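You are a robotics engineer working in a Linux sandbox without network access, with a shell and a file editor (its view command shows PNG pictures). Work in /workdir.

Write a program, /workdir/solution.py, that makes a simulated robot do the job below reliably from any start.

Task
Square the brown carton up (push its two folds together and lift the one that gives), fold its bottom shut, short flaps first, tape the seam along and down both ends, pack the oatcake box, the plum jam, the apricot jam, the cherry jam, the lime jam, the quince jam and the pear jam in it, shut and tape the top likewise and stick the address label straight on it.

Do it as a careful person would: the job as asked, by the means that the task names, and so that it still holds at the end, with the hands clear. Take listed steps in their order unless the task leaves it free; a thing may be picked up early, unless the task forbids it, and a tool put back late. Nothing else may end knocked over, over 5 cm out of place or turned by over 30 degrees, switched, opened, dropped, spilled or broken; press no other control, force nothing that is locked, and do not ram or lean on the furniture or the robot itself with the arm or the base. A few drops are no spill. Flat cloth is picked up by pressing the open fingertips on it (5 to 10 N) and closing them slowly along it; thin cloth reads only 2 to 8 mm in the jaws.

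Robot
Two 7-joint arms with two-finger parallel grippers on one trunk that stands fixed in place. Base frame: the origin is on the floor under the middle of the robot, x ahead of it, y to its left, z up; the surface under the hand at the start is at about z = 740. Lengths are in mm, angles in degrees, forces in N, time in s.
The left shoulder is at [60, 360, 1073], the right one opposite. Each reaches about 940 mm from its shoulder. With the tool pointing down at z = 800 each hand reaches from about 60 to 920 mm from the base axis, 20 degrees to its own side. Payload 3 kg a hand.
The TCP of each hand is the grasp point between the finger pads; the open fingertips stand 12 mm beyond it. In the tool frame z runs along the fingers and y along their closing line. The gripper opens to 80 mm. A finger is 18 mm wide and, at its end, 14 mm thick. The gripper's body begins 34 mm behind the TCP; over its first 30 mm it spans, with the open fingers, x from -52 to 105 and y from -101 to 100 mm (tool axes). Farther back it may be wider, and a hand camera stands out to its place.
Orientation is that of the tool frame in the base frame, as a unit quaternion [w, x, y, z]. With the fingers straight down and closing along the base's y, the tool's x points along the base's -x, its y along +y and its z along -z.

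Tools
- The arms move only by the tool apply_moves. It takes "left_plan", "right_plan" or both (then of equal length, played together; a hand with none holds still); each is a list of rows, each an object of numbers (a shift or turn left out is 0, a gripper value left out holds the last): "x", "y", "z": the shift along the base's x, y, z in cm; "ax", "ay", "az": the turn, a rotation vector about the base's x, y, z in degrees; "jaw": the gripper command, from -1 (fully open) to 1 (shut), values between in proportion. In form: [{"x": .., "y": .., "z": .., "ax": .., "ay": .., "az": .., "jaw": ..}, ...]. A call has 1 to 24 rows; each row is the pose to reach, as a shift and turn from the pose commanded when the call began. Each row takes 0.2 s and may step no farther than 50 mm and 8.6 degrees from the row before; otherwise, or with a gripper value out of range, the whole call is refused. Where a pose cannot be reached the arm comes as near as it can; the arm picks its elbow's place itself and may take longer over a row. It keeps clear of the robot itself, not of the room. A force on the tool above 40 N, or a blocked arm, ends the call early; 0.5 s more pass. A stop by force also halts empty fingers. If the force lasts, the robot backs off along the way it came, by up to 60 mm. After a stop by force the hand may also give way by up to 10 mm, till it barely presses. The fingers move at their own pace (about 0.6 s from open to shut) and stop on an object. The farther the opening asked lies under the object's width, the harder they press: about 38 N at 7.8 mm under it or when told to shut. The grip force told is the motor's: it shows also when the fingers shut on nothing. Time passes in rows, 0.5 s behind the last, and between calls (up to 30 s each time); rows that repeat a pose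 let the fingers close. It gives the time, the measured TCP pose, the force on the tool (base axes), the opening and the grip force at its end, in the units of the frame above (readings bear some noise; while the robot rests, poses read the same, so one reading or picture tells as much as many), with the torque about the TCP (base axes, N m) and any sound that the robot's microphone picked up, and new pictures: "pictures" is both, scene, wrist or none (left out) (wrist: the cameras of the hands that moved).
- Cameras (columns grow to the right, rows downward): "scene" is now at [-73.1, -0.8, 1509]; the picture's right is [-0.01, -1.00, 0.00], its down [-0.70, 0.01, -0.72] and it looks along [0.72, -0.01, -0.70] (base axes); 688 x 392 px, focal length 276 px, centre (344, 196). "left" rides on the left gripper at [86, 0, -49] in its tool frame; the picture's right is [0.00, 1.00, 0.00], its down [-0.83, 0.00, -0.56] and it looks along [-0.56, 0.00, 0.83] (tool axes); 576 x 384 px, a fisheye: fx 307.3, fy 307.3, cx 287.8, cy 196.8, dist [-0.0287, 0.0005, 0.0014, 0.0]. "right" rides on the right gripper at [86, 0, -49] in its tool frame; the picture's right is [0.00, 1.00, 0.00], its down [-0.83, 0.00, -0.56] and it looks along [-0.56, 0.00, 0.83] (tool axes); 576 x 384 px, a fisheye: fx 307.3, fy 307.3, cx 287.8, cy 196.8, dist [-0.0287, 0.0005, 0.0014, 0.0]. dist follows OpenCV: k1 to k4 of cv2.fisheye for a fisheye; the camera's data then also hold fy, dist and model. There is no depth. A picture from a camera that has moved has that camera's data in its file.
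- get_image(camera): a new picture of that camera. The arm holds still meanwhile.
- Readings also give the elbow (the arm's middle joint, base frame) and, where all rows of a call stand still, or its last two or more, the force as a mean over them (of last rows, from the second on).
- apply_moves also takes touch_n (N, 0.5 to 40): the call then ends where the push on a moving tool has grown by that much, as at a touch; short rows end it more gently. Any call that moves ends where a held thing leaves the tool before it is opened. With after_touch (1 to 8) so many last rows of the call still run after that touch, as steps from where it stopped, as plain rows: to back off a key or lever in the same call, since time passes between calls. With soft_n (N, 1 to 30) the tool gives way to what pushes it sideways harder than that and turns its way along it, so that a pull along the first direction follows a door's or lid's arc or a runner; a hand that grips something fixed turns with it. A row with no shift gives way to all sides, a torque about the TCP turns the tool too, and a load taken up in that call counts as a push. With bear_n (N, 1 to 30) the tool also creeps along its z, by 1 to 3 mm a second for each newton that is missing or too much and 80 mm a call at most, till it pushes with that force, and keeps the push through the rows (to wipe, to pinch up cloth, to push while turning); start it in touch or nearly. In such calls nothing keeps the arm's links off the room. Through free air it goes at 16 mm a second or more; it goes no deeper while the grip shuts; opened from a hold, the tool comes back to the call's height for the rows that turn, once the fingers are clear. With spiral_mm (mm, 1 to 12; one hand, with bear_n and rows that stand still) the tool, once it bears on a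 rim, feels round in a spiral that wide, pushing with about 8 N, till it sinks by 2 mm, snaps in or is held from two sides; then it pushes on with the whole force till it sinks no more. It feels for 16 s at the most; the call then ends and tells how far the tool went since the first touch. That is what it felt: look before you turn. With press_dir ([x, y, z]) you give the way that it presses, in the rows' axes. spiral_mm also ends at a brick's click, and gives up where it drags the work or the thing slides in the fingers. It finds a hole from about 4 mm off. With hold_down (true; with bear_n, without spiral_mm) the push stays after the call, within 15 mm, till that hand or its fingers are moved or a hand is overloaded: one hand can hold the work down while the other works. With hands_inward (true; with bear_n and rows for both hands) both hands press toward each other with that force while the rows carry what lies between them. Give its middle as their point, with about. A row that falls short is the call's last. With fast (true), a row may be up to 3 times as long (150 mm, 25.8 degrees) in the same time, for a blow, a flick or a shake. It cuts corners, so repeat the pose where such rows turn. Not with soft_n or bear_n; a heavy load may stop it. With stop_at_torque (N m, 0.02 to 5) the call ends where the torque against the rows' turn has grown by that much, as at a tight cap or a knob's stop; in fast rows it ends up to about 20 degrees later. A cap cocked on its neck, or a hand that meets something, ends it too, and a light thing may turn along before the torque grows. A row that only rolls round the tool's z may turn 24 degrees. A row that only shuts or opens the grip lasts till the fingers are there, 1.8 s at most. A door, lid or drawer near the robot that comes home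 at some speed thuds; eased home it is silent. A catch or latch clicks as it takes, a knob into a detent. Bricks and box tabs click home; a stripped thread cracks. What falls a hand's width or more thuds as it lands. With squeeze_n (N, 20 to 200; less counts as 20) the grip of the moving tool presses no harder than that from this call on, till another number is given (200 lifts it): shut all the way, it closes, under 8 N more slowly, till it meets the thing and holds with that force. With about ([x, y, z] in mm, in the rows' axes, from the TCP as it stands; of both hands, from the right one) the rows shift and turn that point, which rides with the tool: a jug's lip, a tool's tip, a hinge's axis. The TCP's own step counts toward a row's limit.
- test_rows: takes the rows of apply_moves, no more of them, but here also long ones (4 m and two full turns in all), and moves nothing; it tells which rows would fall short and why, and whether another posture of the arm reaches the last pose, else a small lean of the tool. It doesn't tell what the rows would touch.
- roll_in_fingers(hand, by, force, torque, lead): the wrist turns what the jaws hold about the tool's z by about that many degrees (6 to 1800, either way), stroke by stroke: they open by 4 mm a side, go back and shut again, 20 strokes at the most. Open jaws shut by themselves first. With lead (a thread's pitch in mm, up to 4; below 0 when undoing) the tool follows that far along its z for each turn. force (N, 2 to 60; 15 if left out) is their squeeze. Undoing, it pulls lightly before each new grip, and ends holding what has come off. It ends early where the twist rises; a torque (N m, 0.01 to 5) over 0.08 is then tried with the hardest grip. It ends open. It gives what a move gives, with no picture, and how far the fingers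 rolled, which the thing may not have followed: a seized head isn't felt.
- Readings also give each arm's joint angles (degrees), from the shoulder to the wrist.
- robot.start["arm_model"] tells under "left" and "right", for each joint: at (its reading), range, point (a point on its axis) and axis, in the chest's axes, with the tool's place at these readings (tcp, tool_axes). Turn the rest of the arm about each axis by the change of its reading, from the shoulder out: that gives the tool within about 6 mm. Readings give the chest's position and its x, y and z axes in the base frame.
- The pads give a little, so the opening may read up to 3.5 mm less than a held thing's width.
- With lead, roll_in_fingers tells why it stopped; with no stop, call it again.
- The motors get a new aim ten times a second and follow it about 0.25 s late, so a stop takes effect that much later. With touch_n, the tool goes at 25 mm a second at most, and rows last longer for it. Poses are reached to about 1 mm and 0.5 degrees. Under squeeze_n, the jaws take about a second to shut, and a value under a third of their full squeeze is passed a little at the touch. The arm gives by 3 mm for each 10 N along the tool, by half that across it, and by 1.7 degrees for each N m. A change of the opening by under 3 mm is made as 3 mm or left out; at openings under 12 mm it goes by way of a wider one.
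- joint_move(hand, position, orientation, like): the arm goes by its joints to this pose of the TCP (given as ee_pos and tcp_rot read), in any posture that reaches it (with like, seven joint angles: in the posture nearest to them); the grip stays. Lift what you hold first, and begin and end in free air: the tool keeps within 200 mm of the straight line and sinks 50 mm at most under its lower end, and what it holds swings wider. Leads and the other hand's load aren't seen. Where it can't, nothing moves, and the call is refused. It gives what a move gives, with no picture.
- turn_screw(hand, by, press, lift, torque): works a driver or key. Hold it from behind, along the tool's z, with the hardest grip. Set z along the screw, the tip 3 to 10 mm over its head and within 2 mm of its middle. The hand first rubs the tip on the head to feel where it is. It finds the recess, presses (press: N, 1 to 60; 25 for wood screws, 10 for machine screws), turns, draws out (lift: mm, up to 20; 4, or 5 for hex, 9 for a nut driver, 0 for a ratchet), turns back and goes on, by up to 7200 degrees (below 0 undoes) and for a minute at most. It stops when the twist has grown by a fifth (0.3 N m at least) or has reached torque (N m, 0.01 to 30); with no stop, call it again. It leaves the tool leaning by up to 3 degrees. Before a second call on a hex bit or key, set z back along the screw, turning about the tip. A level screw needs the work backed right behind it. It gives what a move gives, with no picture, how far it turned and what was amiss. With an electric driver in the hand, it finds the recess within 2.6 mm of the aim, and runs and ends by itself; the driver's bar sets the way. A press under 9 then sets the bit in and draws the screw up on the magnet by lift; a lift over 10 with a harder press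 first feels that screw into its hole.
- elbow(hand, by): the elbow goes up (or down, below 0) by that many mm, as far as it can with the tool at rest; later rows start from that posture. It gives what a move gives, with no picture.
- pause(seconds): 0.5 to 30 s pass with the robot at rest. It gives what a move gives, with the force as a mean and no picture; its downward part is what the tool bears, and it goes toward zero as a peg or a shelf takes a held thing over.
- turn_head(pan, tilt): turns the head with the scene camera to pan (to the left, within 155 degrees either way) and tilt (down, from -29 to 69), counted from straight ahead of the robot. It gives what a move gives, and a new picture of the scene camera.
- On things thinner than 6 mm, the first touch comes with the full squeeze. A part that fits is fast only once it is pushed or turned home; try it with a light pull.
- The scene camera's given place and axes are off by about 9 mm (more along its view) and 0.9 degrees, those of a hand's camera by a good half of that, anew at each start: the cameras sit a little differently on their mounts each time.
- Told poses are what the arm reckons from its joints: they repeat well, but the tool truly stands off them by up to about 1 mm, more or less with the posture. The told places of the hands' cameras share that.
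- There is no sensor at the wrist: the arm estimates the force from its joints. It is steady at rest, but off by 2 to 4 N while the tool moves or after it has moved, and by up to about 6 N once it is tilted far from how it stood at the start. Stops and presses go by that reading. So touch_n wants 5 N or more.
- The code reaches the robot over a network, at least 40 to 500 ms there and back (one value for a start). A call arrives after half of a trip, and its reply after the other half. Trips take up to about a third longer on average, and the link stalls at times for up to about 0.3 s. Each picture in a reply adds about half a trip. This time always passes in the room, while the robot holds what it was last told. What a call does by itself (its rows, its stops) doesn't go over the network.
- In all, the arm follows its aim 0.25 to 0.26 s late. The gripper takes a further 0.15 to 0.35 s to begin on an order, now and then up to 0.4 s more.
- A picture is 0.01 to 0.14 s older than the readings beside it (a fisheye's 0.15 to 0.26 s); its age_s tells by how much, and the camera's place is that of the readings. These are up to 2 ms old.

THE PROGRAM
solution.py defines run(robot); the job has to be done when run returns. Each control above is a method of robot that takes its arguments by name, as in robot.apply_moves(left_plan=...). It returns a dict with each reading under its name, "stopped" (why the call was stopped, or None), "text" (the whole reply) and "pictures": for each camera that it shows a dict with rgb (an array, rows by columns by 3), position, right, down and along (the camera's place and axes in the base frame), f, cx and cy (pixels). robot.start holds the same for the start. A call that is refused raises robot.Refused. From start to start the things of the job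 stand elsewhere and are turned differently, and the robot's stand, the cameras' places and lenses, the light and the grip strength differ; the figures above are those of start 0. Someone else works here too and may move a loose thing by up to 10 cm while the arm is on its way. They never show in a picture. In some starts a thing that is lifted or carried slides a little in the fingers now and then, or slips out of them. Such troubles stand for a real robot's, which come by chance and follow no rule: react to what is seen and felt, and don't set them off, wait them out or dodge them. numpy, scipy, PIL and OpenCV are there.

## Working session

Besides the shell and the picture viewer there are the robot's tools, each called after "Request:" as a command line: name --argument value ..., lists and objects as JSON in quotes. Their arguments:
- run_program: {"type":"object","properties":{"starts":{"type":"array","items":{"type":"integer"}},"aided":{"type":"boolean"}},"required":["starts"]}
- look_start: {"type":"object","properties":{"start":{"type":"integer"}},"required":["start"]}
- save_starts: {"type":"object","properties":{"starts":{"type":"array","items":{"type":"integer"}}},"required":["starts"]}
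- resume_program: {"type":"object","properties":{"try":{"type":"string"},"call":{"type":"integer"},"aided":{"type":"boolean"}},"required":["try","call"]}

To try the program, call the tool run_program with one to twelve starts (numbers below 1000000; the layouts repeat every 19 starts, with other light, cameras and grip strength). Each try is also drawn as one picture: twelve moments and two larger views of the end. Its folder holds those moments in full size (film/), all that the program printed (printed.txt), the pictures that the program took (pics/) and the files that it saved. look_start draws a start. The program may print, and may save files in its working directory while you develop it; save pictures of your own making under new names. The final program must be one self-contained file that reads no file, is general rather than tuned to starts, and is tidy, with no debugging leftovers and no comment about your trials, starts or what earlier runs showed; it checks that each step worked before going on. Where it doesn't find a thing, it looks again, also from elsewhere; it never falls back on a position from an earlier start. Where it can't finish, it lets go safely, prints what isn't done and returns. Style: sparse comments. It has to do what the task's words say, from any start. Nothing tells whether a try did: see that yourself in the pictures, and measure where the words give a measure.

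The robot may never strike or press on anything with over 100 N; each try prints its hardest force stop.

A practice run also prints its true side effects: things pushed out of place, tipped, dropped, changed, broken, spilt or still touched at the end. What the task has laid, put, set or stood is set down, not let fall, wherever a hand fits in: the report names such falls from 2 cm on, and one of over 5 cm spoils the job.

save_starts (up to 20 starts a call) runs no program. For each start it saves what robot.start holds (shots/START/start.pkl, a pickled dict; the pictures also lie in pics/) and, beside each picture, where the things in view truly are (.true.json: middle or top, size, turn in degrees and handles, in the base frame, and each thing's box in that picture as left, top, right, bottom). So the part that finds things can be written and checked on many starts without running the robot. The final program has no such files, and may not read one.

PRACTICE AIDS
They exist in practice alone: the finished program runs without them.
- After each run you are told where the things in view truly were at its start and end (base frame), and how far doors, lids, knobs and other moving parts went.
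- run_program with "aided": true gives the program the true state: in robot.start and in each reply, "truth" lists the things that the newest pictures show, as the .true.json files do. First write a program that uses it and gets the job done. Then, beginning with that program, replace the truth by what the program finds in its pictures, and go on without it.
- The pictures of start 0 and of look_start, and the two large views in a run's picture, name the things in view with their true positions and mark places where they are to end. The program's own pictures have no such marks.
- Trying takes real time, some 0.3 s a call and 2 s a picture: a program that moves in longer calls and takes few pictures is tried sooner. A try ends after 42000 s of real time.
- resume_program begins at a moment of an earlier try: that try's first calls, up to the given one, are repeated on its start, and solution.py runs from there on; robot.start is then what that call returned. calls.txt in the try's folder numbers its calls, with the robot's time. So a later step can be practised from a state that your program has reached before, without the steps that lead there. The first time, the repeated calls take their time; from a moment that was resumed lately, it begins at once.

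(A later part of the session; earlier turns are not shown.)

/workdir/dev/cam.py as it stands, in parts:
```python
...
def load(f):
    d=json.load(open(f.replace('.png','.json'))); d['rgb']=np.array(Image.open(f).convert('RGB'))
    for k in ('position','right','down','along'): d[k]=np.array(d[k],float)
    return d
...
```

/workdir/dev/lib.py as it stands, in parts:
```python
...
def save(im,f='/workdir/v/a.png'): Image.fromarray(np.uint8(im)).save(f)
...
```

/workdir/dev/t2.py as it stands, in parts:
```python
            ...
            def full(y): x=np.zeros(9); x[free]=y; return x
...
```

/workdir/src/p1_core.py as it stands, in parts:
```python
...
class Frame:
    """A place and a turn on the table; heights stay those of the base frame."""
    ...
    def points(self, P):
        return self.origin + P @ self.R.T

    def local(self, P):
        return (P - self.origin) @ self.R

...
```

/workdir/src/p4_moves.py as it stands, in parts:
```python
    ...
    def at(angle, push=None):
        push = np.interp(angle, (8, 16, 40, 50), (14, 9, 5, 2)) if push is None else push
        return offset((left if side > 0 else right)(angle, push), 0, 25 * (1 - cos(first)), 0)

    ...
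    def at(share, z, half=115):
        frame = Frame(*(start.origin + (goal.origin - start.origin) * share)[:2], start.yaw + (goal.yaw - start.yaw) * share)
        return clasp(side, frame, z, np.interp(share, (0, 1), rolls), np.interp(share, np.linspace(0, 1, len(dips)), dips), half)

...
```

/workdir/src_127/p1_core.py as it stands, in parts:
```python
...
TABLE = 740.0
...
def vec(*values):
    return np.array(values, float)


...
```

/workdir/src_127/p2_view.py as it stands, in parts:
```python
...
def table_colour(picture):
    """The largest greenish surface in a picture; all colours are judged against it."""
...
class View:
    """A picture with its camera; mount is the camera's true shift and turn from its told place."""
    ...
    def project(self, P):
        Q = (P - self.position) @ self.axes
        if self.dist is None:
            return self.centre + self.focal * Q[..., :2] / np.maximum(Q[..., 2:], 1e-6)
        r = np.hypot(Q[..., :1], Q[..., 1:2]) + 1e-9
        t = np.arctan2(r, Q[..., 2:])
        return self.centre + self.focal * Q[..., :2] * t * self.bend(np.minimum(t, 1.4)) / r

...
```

```bash
cd /workdir/src; cat go.sh mk.sh; cat ../dev/lg.py
```

```text
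#!/bin/bash
# go.sh ORACLE first last [run]   builds the dev solution; with a run, embeds that run's state for the first step
cd /workdir/src
python3 - "$@" <<'P' > /tmp/x_run.py
import sys,glob,base64
o,first,last=sys.argv[1:4]; print('ORACLE =',bool(int(o)))
if len(sys.argv)>4:
    f=glob.glob(f'/workdir/runs/{sys.argv[4]}/state{first}_*.pkl')[0]; n=int(f[:-4].split('_')[-1]); print('resume at call',n,file=sys.stderr)
    print(f'import base64\ndef run(robot): drive(robot,{first},{last},base64.b64decode({base64.b64encode(open(f,"rb").read())!r}),{n})')
else: print(f'def run(robot): drive(robot,{first},{last})')
P
./mk.sh dbg.py $EXTRA /tmp/x_run.py
#!/bin/bash
cd /workdir/src; cat p[0-9]_*.py "$@" > /workdir/solution.py; python3 -m py_compile /workdir/solution.py
import sys,json,glob,numpy as np
np.set_printoptions(precision=0,suppress=True,linewidth=220)
# lg.py run [from to]  : says and notes; with a range all calls
runs=sorted(glob.glob('/workdir/runs/'+sys.argv[1]+'*')); rng=list(map(int,sys.argv[2:4])) if len(sys.argv)>3 else None
pat=sys.argv[2] if len(sys.argv)==3 else None
import re
I=lambda v:'['+' '.join('%d'%round(x) for x in v)+']'
for run in runs:
  if len(runs)>1: print('==',run.split('/')[-1])
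  for l in open(run+'/log.jsonl'):
    r=json.loads(l); o=None
    if rng and not rng[0]<=r['n']<=rng[1]: continue
    note=re.sub(r'\(the readings.*?\)|; the commanded pose.*?(/|$)|stopped in ','',r.get('note','')).replace('the force on the tool ','')
    w='>'.join(r.get('where','').split('>')[-3:])
    if r['call']=='say': o=f"{r['n']} {r['text']}"
    elif rng:
        o=f"{r['n']} {r['call'][:5]} {w} "+('' if r['call']=='get_image' else ' '.join(f"{h[0]}{I(r[h+'_ee_pos'])}F{I(r[h+'_contact_force'])}w{r[h+'_gripper_width']:.0f}" for h in ('left','right')))+' '+note[:200]
    elif note and not re.fullmatch(r'(heard: (rip|snap|, )+|row \d+ \(\w+ hand\): changed by as much as was asked| / )+',note): o=f"{r['n']} {w} {note[:220]}"
    if o and (not pat or re.search(pat,o)): print(o)
```

```bash
cd /workdir/src; ./go.sh 0 0 99 && wc -l ../solution.py
```

```text
2192 ../solution.py
```

Request:
run_program --starts '[24]' --aided true

```text
start 24: the program ran to its end; ended at 158 s after 78 calls; force stops 0; side effects: parcel jar is still touched; picture: runs/128_start24/film.png
truly, at the start (base frame, mm): oatcake box middle [323.0, 628.0, 770.0], turned 107.0 degrees; brown carton inside top [558.0, 540.0, 828.0], turned -50.0 degrees; plum jam middle [411.0, 362.0, 772.0], turned -14.0 degrees; apricot jam middle [291.0, 507.0, 772.0], turned 135.0 degrees; cherry jam middle [255.0, 766.0, 772.0], turned 53.0 degrees; lime jam middle [709.0, 136.0, 772.0], turned 39.0 degrees; quince jam middle [807.0, 29.0, 772.0], turned 22.0 degrees; pear jam middle [735.0, 278.0, 772.0], turned -35.0 degrees; address label middle [444.0, 736.0, 815.0], turned -50.0 degrees; brown carton left bottom flap middle [500.0, 538.0, 749.0], turned to 0.0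 degrees (shut 90.0, open 0.0); brown carton front bottom flap middle [520.0, 508.0, 742.0], turned to 0.0 degrees (shut 90.0, open 0.0); brown carton left wall middle [570.0, 595.0, 749.0], turned to 2.0 degrees (shut 90.0, open 0.0); label feeder middle [464.0, 753.0, 777.0], turned -50.0 degrees; brown carton left top flap middle [639.0, 653.0, 749.0], turned to 0.0 degrees (shut 90.0, open 0.0); brown carton back bottom flap middle [629.0, 378.0, 752.0], turned to 0.0 degrees (shut 90.0, open 0.0); brown carton front top flap middle [664.0, 628.0, 742.0], turned to 0.0 degrees (shut 90.0, open 0.0)
truly, at the end (base frame, mm): oatcake box middle [323.0, 628.0, 770.0], turned 107.0 degrees; brown carton inside top [558.0, 540.0, 828.0], turned -50.0 degrees; plum jam middle [411.0, 362.0, 772.0], turned -14.0 degrees; lime jam middle [422.0, 920.0, 772.0], turned 54.0 degrees; quince jam middle [546.0, 300.0, 1057.0], turned 2.0 degrees; pear jam middle [735.0, 278.0, 772.0], turned -35.0 degrees; address label middle [444.0, 736.0, 815.0], turned -50.0 degrees; brown carton back bottom flap middle [629.0, 378.0, 752.0], turned to 0.0 degrees (shut 90.0, open 0.0); brown carton right bottom flap middle [654.0, 353.0, 745.0], turned to -0.0 degrees (shut 90.0, open 0.0); brown carton back wall middle [701.0, 438.0, 752.0], turned to 178.0 degrees (shut 90.0, open 0.0); brown carton front bottom flap middle [520.0, 508.0, 742.0], turned to 0.0 degrees (shut 90.0, open 0.0); brown carton left bottom flap middle [500.0, 538.0, 749.0], turned to 0.0 degrees (shut 90.0, open 0.0); brown carton back top flap middle [773.0, 498.0, 752.0], turned to 0.0 degrees (shut 90.0, open 0.0); brown carton left wall middle [570.0, 595.0, 749.0], turned to 2.0 degrees (shut 90.0,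 open 0.0)
truly, parts that move: brown carton left bottom flap turns from 90 (shut) to 0 (open) degrees: 0 at the start, 0 to 0 on the way, 0 at the end; brown carton front bottom flap turns from 90 (shut) to 0 (open) degrees: 0 at the start, 0 to 0 on the way, 0 at the end; brown carton left wall turns from 90 (shut) to 0 (open) degrees: 2 at the start, 2 to 2 on the way, 2 at the end; brown carton left top flap turns from 90 (shut) to 0 (open) degrees: 0 at the start, 0 to 0 on the way, 0 at the end; brown carton back bottom flap turns from 90 (shut) to 0 (open) degrees: 0 at the start, 0 to 0 on the way, 0 at the end; brown carton front top flap turns from 90 (shut) to 0 (open) degrees: 0 at the start, 0 to 0 on the way, 0 at the end; brown carton right bottom flap turns from 90 (shut) to 0 (open) degrees: -0 at the start, -0 to -0 on the way, -0 at the end; brown carton right wall turns from 90 (shut) to 0 (open) degrees: 2 at the start, 2 to 2 on the way, 2 at the end
FAIL 1 bringing the tape gun near 66 hand_gun_over:2035>bring_gun:2043>make_room:1611><genexpr>:1611>stand_aside:1603>handle:1520>errand:1601>put_on_table:1485>put:1459>travel:2186>travel:786>set_out:802>require:32 Trouble('no safe way for the arm')
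```

```bash
cd /workdir; python3 dev/lg.py 128; python3 dev/lg.py 128 28 80 | cut -c1-230
```

```text
0 STEP 0 looking round wall 0
20 THINGS [('oatca', 322, 628, 107), ('label', 444, 736, 40), ('tape ', 931, 253, 34), ('flat ', 646, 500, 39), ('quinc', 805, 28, 0), ('cherr', 254, 766, 0), ('apric', 290, 507, 0), ('lime ', 708, 134, 0), ('plum ', 410, 361, 0), ('pear ', 733, 276, 0)] table 452 292 44.6 600.9477509771777
20 STEP 1 bringing the tape gun near wall 31
25 refind tape gun True  moved 3.3 err [-0.5  1.6  0.1]
31 refind apricot jam True  moved 0.4 err [0.9 0.3 0. ]
44 refind lime jam True  moved 2.0 err [-0.3 -0.3  0. ]
59 refind quince jam True  moved 2.7 err [0.1 0.2 0. ]
64 REFUSED joint_move it found no way there; nothing moved
64 REFUSED joint_move it found no way there; nothing moved
64 REFUSED joint_move it found no way there; nothing moved
64 REFUSED joint_move it found no way there; nothing moved
64 REFUSED joint_move it found no way there; nothing moved
66 REFUSED joint_move it found no way there; nothing moved
66 REFUSED joint_move it found no way there; nothing moved
66 REFUSED joint_move it found no way there; nothing moved
66 REFUSED joint_move it found no way there; nothing moved
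66 REFUSED joint_move it found no way there; nothing moved
66 FAIL hand_gun_over:2035>bring_gun:2043>make_room:1611><genexpr>:1611>stand_aside:1603>handle:1520>errand:1601>put_on_table:1485>put:1459>travel:2186>travel:786>set_out:802>require:32 Trouble('no safe way for the arm')
28 apply travel:2186>travel:788>play:240 l[560 300 1080]F[0 1 0]w80 r[456 -109 1080]F[1 0 0]w80 
29 apply travel:2186>travel:788>play:240 l[290 507 844]F[0 -2 -1]w80 r[456 -109 1080]F[0 0 0]w80 
30 pause pick:1428>look:1281>rest:260 l[290 507 844]F[0 -2 -1]w80 r[456 -109 1080]F[0 0 0]w80 
31 get_i pick:2018>pick:1428>look:1282  
31 refind apricot jam True  moved 0.4 err [0.9 0.3 0. ]
32 apply pick:1435>take:1442>play:240 l[290 507 830]F[-2 0 -1]w80 r[456 -110 1080]F[1 0 -1]w80 
33 apply take:1443>feel:280>play:240 l[290 508 800]F[-1 0 -2]w80 r[456 -110 1080]F[1 0 0]w80 
34 apply take:1443>grip:274>play:240 l[290 507 800]F[0 -1 -1]w50 r[456 -110 1080]F[1 0 0]w80 
35 apply take:1452>shift:270>play:240 l[290 508 888]F[0 -2 -1]w50 r[456 -109 1080]F[0 0 -1]w80 
36 apply travel:2186>travel:788>play:240 l[165 702 888]F[1 0 -3]w50 r[456 -109 1080]F[3 1 -1]w80 
37 apply put:1462>feel:280>play:240 l[165 702 800]F[0 0 -1]w50 r[456 -110 1080]F[3 0 -2]w80 row 19 (left hand): changed by as much as was asked
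38 apply let_go:1471>grip:274>play:240 l[165 702 800]F[0 0 -1]w64 r[456 -110 1080]F[3 0 -2]w80 
39 apply let_go:1474>shift:270>play:240 l[165 702 829]F[0 -2 -2]w64 r[456 -110 1080]F[2 0 -1]w80 
40 apply let_go:1475>shift:270>play:240 l[165 702 893]F[-1 0 -2]w64 r[456 -109 1080]F[2 1 -1]w80 
41 apply travel:2186>travel:788>play:240 l[165 702 892]F[0 -1 0]w64 r[456 -110 1080]F[2 0 -1]w80 
42 apply travel:2186>travel:788>play:240 l[707 133 846]F[-2 -2 -1]w80 r[456 -110 1080]F[1 1 0]w80 
43 pause pick:1428>look:1281>rest:260 l[707 134 846]F[-1 -1 -2]w80 r[456 -110 1080]F[1 1 0]w80 
44 get_i pick:2018>pick:1428>look:1282  
44 refind lime jam True  moved 2.0 err [-0.3 -0.3  0. ]
45 apply pick:1435>take:1442>play:240 l[709 135 831]F[0 0 -1]w80 r[456 -110 1080]F[1 2 0]w80 
46 apply take:1443>feel:280>play:240 l[709 135 801]F[1 -1 1]w80 r[456 -110 1080]F[1 2 0]w80 
47 apply take:1443>grip:274>play:240 l[709 135 801]F[1 -1 1]w49 r[456 -110 1080]F[1 2 0]w80 
48 apply take:1452>shift:270>play:240 l[709 135 889]F[-2 -1 -4]w49 r[456 -110 1080]F[1 1 0]w80 
49 apply travel:787>glide:818>play:240 l[708 135 909]F[-1 0 -3]w49 r[456 -110 1080]F[2 1 0]w80 
50 apply travel:2186>travel:788>play:240 l[422 920 888]F[-1 1 -2]w49 r[456 -110 1080]F[2 0 0]w80 
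51 apply put:1462>feel:280>play:240 l[422 920 801]F[0 0 1]w49 r[456 -110 1080]F[1 0 -1]w80 row 19 (left hand): changed by as much as was asked
52 apply let_go:1471>grip:274>play:240 l[422 920 801]F[0 0 1]w63 r[456 -110 1080]F[1 0 -1]w80 
53 apply let_go:1474>shift:270>play:240 l[421 920 832]F[-1 1 -3]w63 r[456 -110 1080]F[1 0 -1]w80 
54 apply let_go:1475>shift:270>play:240 l[421 920 894]F[0 0 0]w63 r[456 -110 1080]F[1 1 -1]w80 
55 apply travel:2186>travel:788>play:240 l[421 920 894]F[-1 0 -1]w63 r[456 -110 1080]F[2 0 -1]w80 
56 apply travel:2186>travel:788>play:240 l[805 28 843]F[0 -1 1]w80 r[456 -110 1080]F[1 0 0]w80 
57 apply pick:1427>glide:818>play:240 l[805 27 892]F[-1 0 -1]w80 r[456 -110 1080]F[2 0 0]w80 
58 pause pick:1428>look:1281>rest:260 l[805 27 892]F[-1 0 -1]w80 r[456 -110 1080]F[2 0 0]w80 
59 get_i pick:2018>pick:1428>look:1282  
59 refind quince jam True  moved 2.7 err [0.1 0.2 0. ]
60 apply pick:1435>take:1442>play:240 l[807 29 828]F[-1 -1 -1]w80 r[456 -110 1080]F[2 0 0]w80 
61 apply take:1443>feel:280>play:240 l[807 29 798]F[-3 0 2]w80 r[456 -110 1080]F[2 0 0]w80 
62 apply take:1443>grip:274>play:240 l[807 29 798]F[1 0 0]w50 r[456 -110 1080]F[2 0 0]w80 
63 apply take:1452>shift:270>play:240 l[807 30 886]F[0 0 -2]w50 r[456 -110 1080]F[2 0 0]w80 
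64 apply set_out:798>change_posture:828>play:240 l[807 30 886]F[0 0 -2]w50 r[456 -110 1080]F[2 0 0]w80 
64 REFUSED joint_move it found no way there; nothing moved
64 REFUSED joint_move it found no way there; nothing moved
64 REFUSED joint_move it found no way there; nothing moved
64 REFUSED joint_move it found no way there; nothing moved
64 REFUSED joint_move it found no way there; nothing moved
65 apply travel:2186>travel:788>play:240 l[560 300 1080]F[-1 0 -4]w50 r[456 -110 1080]F[0 0 -1]w80 
66 apply set_out:802>change_posture:828>play:240 l[560 300 1080]F[-1 0 -4]w50 r[456 -110 1080]F[1 0 -1]w80 
66 REFUSED joint_move it found no way there; nothing moved
66 REFUSED joint_move it found no way there; nothing moved
66 REFUSED joint_move it found no way there; nothing moved
66 REFUSED joint_move it found no way there; nothing moved
66 REFUSED joint_move it found no way there; nothing moved
66 FAIL hand_gun_over:2035>bring_gun:2043>make_room:1611><genexpr>:1611>stand_aside:1603>handle:1520>errand:1601>put_on_table:1485>put:1459>travel:2186>travel:786>set_out:802>require:32 Trouble('no safe way for the arm')
67 get_i   
68 get_i   
```

View /workdir/runs/128_start24/film.png

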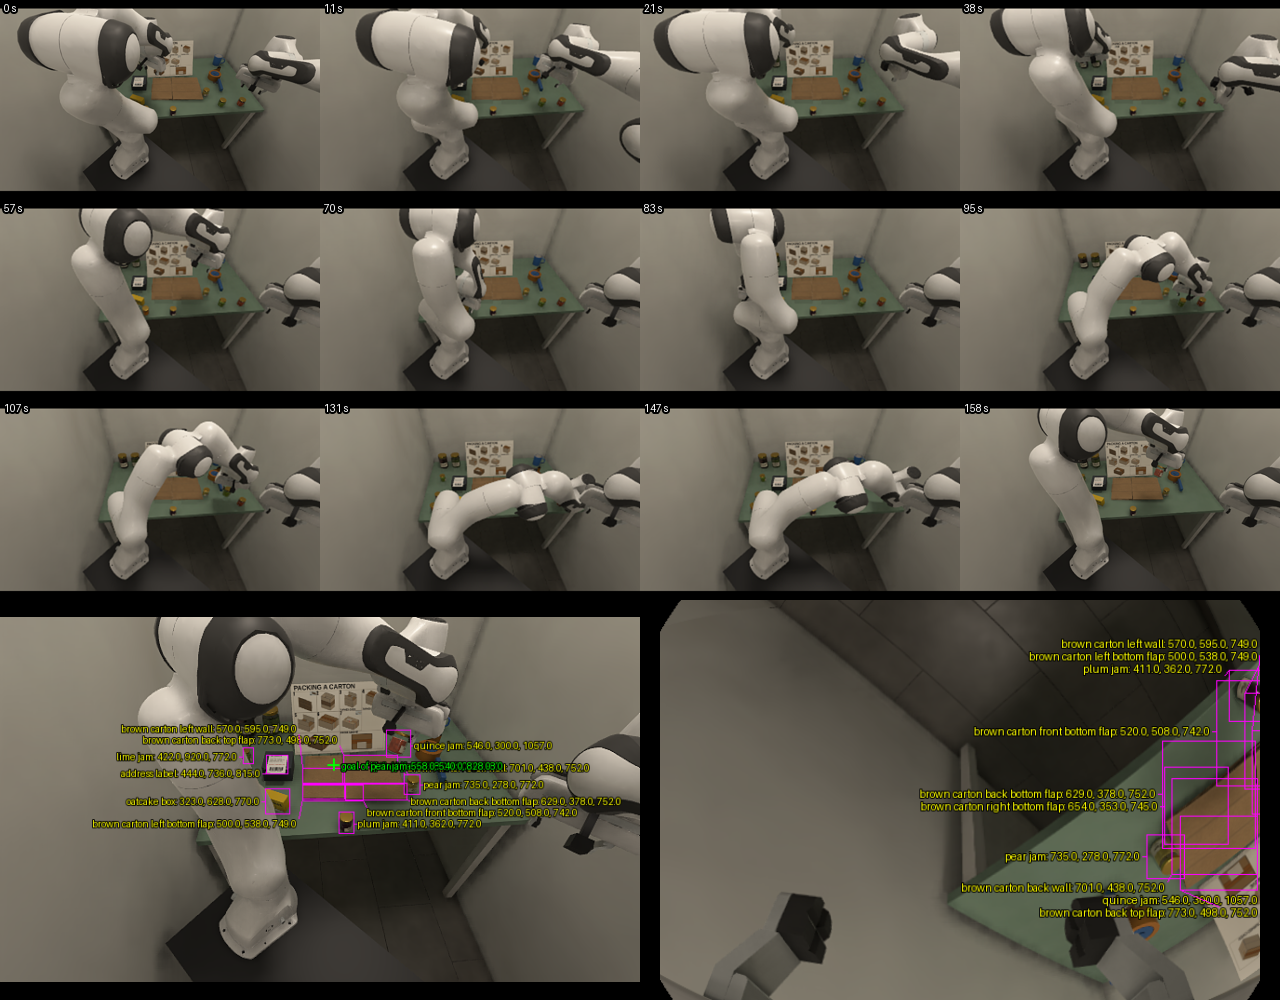

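```bash
cd /workdir; grep -n "joint_move" runs/128_start24/calls.txt | cut -c1-330; sed -n '/^def find_table/,/^def /p' src/p2_view.py; cat > dev/t120.py <<'E'
from lib import *
s=pickle.load(open('/workdir/shots/5/start.pkl','rb')); p=s['pictures']['scene']; im=cv2.resize(np.asarray(p['rgb']),None,fx=3,fy=3,interpolation=cv2.INTER_CUBIC)
def pr(P):
    d=P-vec(*p['position']); return tuple(int(3*v+1) for v in (p['cx']+p['f']*(d@p['right'])/(d@p['along']),p['cy']+p['f']*(d@p['down'])/(d@p['along'])))
for T,c in (Frame(435,266,46),(255,0,0)),(Frame(452,292,44.6),(0,0,255)):
    P=[T.at(x,y,TABLE) for x,y in ((600,600),(0,600),(0,-600),(600,-600))]
    for a,b in zip(P,P[1:]): cv2.line(im,pr(a),pr(b),c,1)
for j in (411,362),(807,29),(709,136),(291,507): cv2.circle(im,pr(vec(*j,804)),3,(255,0,255),-1)
save(im[300:850,450:1750])
E
cd dev; python3 t120.py
```

```text
def find_table(views):
    """The frame at the middle of the table's near edge, with x into the table, and its half width."""
    xs, ys = np.arange(-200, 1500, 5), np.arange(-1300, 1300, 5)
    plan, _ = overhead(views, 'green', BASE, xs, ys, TABLE)
    mask = cv2.morphologyEx(np.uint8(cv2.blur(plan, (3, 3)) > .5), cv2.MORPH_OPEN, np.ones((7, 7)))
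    _, parts, stats, _ = cv2.connectedComponentsWithStats(mask)
    j, i = np.nonzero((stats[:, cv2.CC_STAT_AREA] > 1500)[parts] & (mask > 0))
    if not len(i):
        raise Trouble('no table in sight')
    P = np.c_[xs[i], ys[j], 0 * i]
    rect = cv2.minAreaRect(np.float32(P[:, :2]))
    frame = Frame(0, 0, wrap(rect[2], 90, about=bearing(rect[0])))
    low, high = frame.local(P).min(0), frame.local(P).max(0)
    return frame.moved(low[0], (low[1] + high[1]) / 2), (high[1] - low[1]) / 2


def calibrate(views, jars):
```

View /workdir/v/a.png

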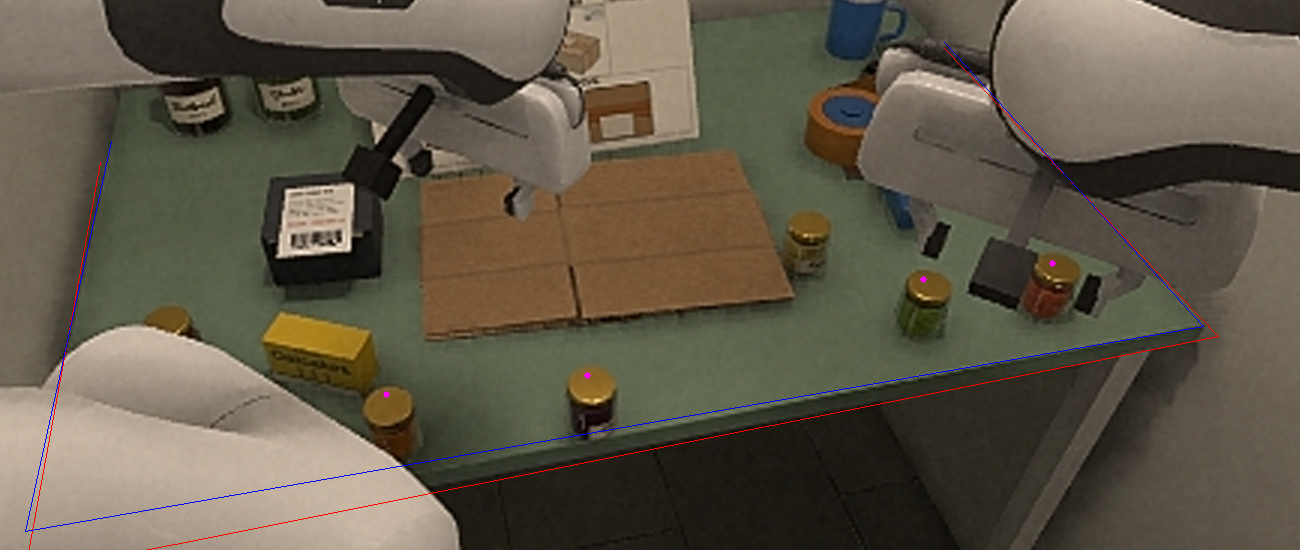

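```bash
cd /workdir/dev; cat > t121.py <<'E'
from lib import *
run='/workdir/runs/128_start24/'
R=[r for r in map(json.loads,open(run+'log.jsonl')) if r['call']=='get_image' and r['n']<=20]
T=Frame(452,292,44.6); ims=[]
for r in R:
    p=dict(r['pic']); p['rgb']=cv2.imread(run+r['file'])[...,::-1].copy(); v=View(p,table_colour(p) if not ims else g,np.zeros(6)); g=table_colour(p) if not ims else g
    xs,ys=np.arange(150,-100,-1.),np.arange(650,-650,-1.); L=np.dstack([*np.meshgrid(xs,ys,indexing='ij'),np.full((len(xs),len(ys)),TABLE)])
    uv=v.project(T.points(L)); uv=uv[0] if isinstance(uv,tuple) else uv
    im=cv2.remap(p['rgb'],np.float32(uv[...,0]),np.float32(uv[...,1]),cv2.INTER_LINEAR); im[150,::6]=(0,0,255); im[:,50][::6]=im[:,1250][::6]=(0,0,255)
    cv2.putText(im,str(T.local(v.position).round()),(10,20),0,.6,(255,255,0)); ims.append(im)
save(np.vstack(ims[:6]))
E
sed -n '/^class View/,/^def /p' ../src/p2_view.py | head -50; python3 t121.py
```

```text
class View:
    """A picture with its camera; mount is the camera's true shift and turn from its told place."""

    def __init__(self, picture, green, mount):
        self.rgb = np.asarray(picture['rgb'], np.float32)
        self.colours = (log_colours(self.rgb) - green).astype(np.float32)
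        self.fields = {}
        self.focal = vec(picture['f'], picture.get('fy', picture['f']))
        self.centre = vec(picture['cx'], picture['cy'])
        self.dist = picture['dist'] if picture.get('model') == 'fisheye' else None
        self.told = vec(*picture['position']), Rotation.from_matrix(
            np.c_[picture['right'], picture['down'], picture['along']]).as_matrix()
        self.seat(mount)
        self.clear = np.ones(self.rgb.shape[:2], np.float32)
        if self.dist is not None:
            v, u = np.indices(self.clear.shape)
            off = abs(u - self.centre[0])
            self.clear[(v > self.centre[1] + 58) & (off > 75) | (np.hypot(off, v - self.centre[1]) > 310)] = 0

    def seat(self, mount):
        self.position = self.told[0] + self.told[1] @ mount[:3]
        self.axes = self.told[1] @ turn(mount[3:])

    def bend(self, t):
        return 1 + sum(k * t ** (2 * i + 2) for i, k in enumerate(self.dist))

    def project(self, P):
        Q = (P - self.position) @ self.axes
        if self.dist is None:
            return self.centre + self.focal * Q[..., :2] / np.maximum(Q[..., 2:], 1e-6)
        r = np.hypot(Q[..., :1], Q[..., 1:2]) + 1e-9
        t = np.arctan2(r, Q[..., 2:])
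        return self.centre + self.focal * Q[..., :2] * t * self.bend(np.minimum(t, 1.4)) / r

    def rays(self, pixels):
        flat = (pixels - self.centre) / self.focal
        t = r = np.linalg.norm(flat, axis=-1, keepdims=True) + 1e-9
        for _ in range(4):
            t = r / self.bend(t)
        return np.concatenate([flat / r * np.sin(t), np.cos(t)], -1) @ self.axes.T

    def without(self, things):
        view = copy(self)
        view.clear = self.clear.copy()
        for thing in things:
            outline = self.project(thing.frame.points(thing.corners()))
            outline = outline[np.linalg.norm(outline - self.centre, axis=1) < 400]
            if len(outline):
                cv2.fillConvexPoly(view.clear, cv2.convexHull(np.int32(outline)), 0)
        return view
```

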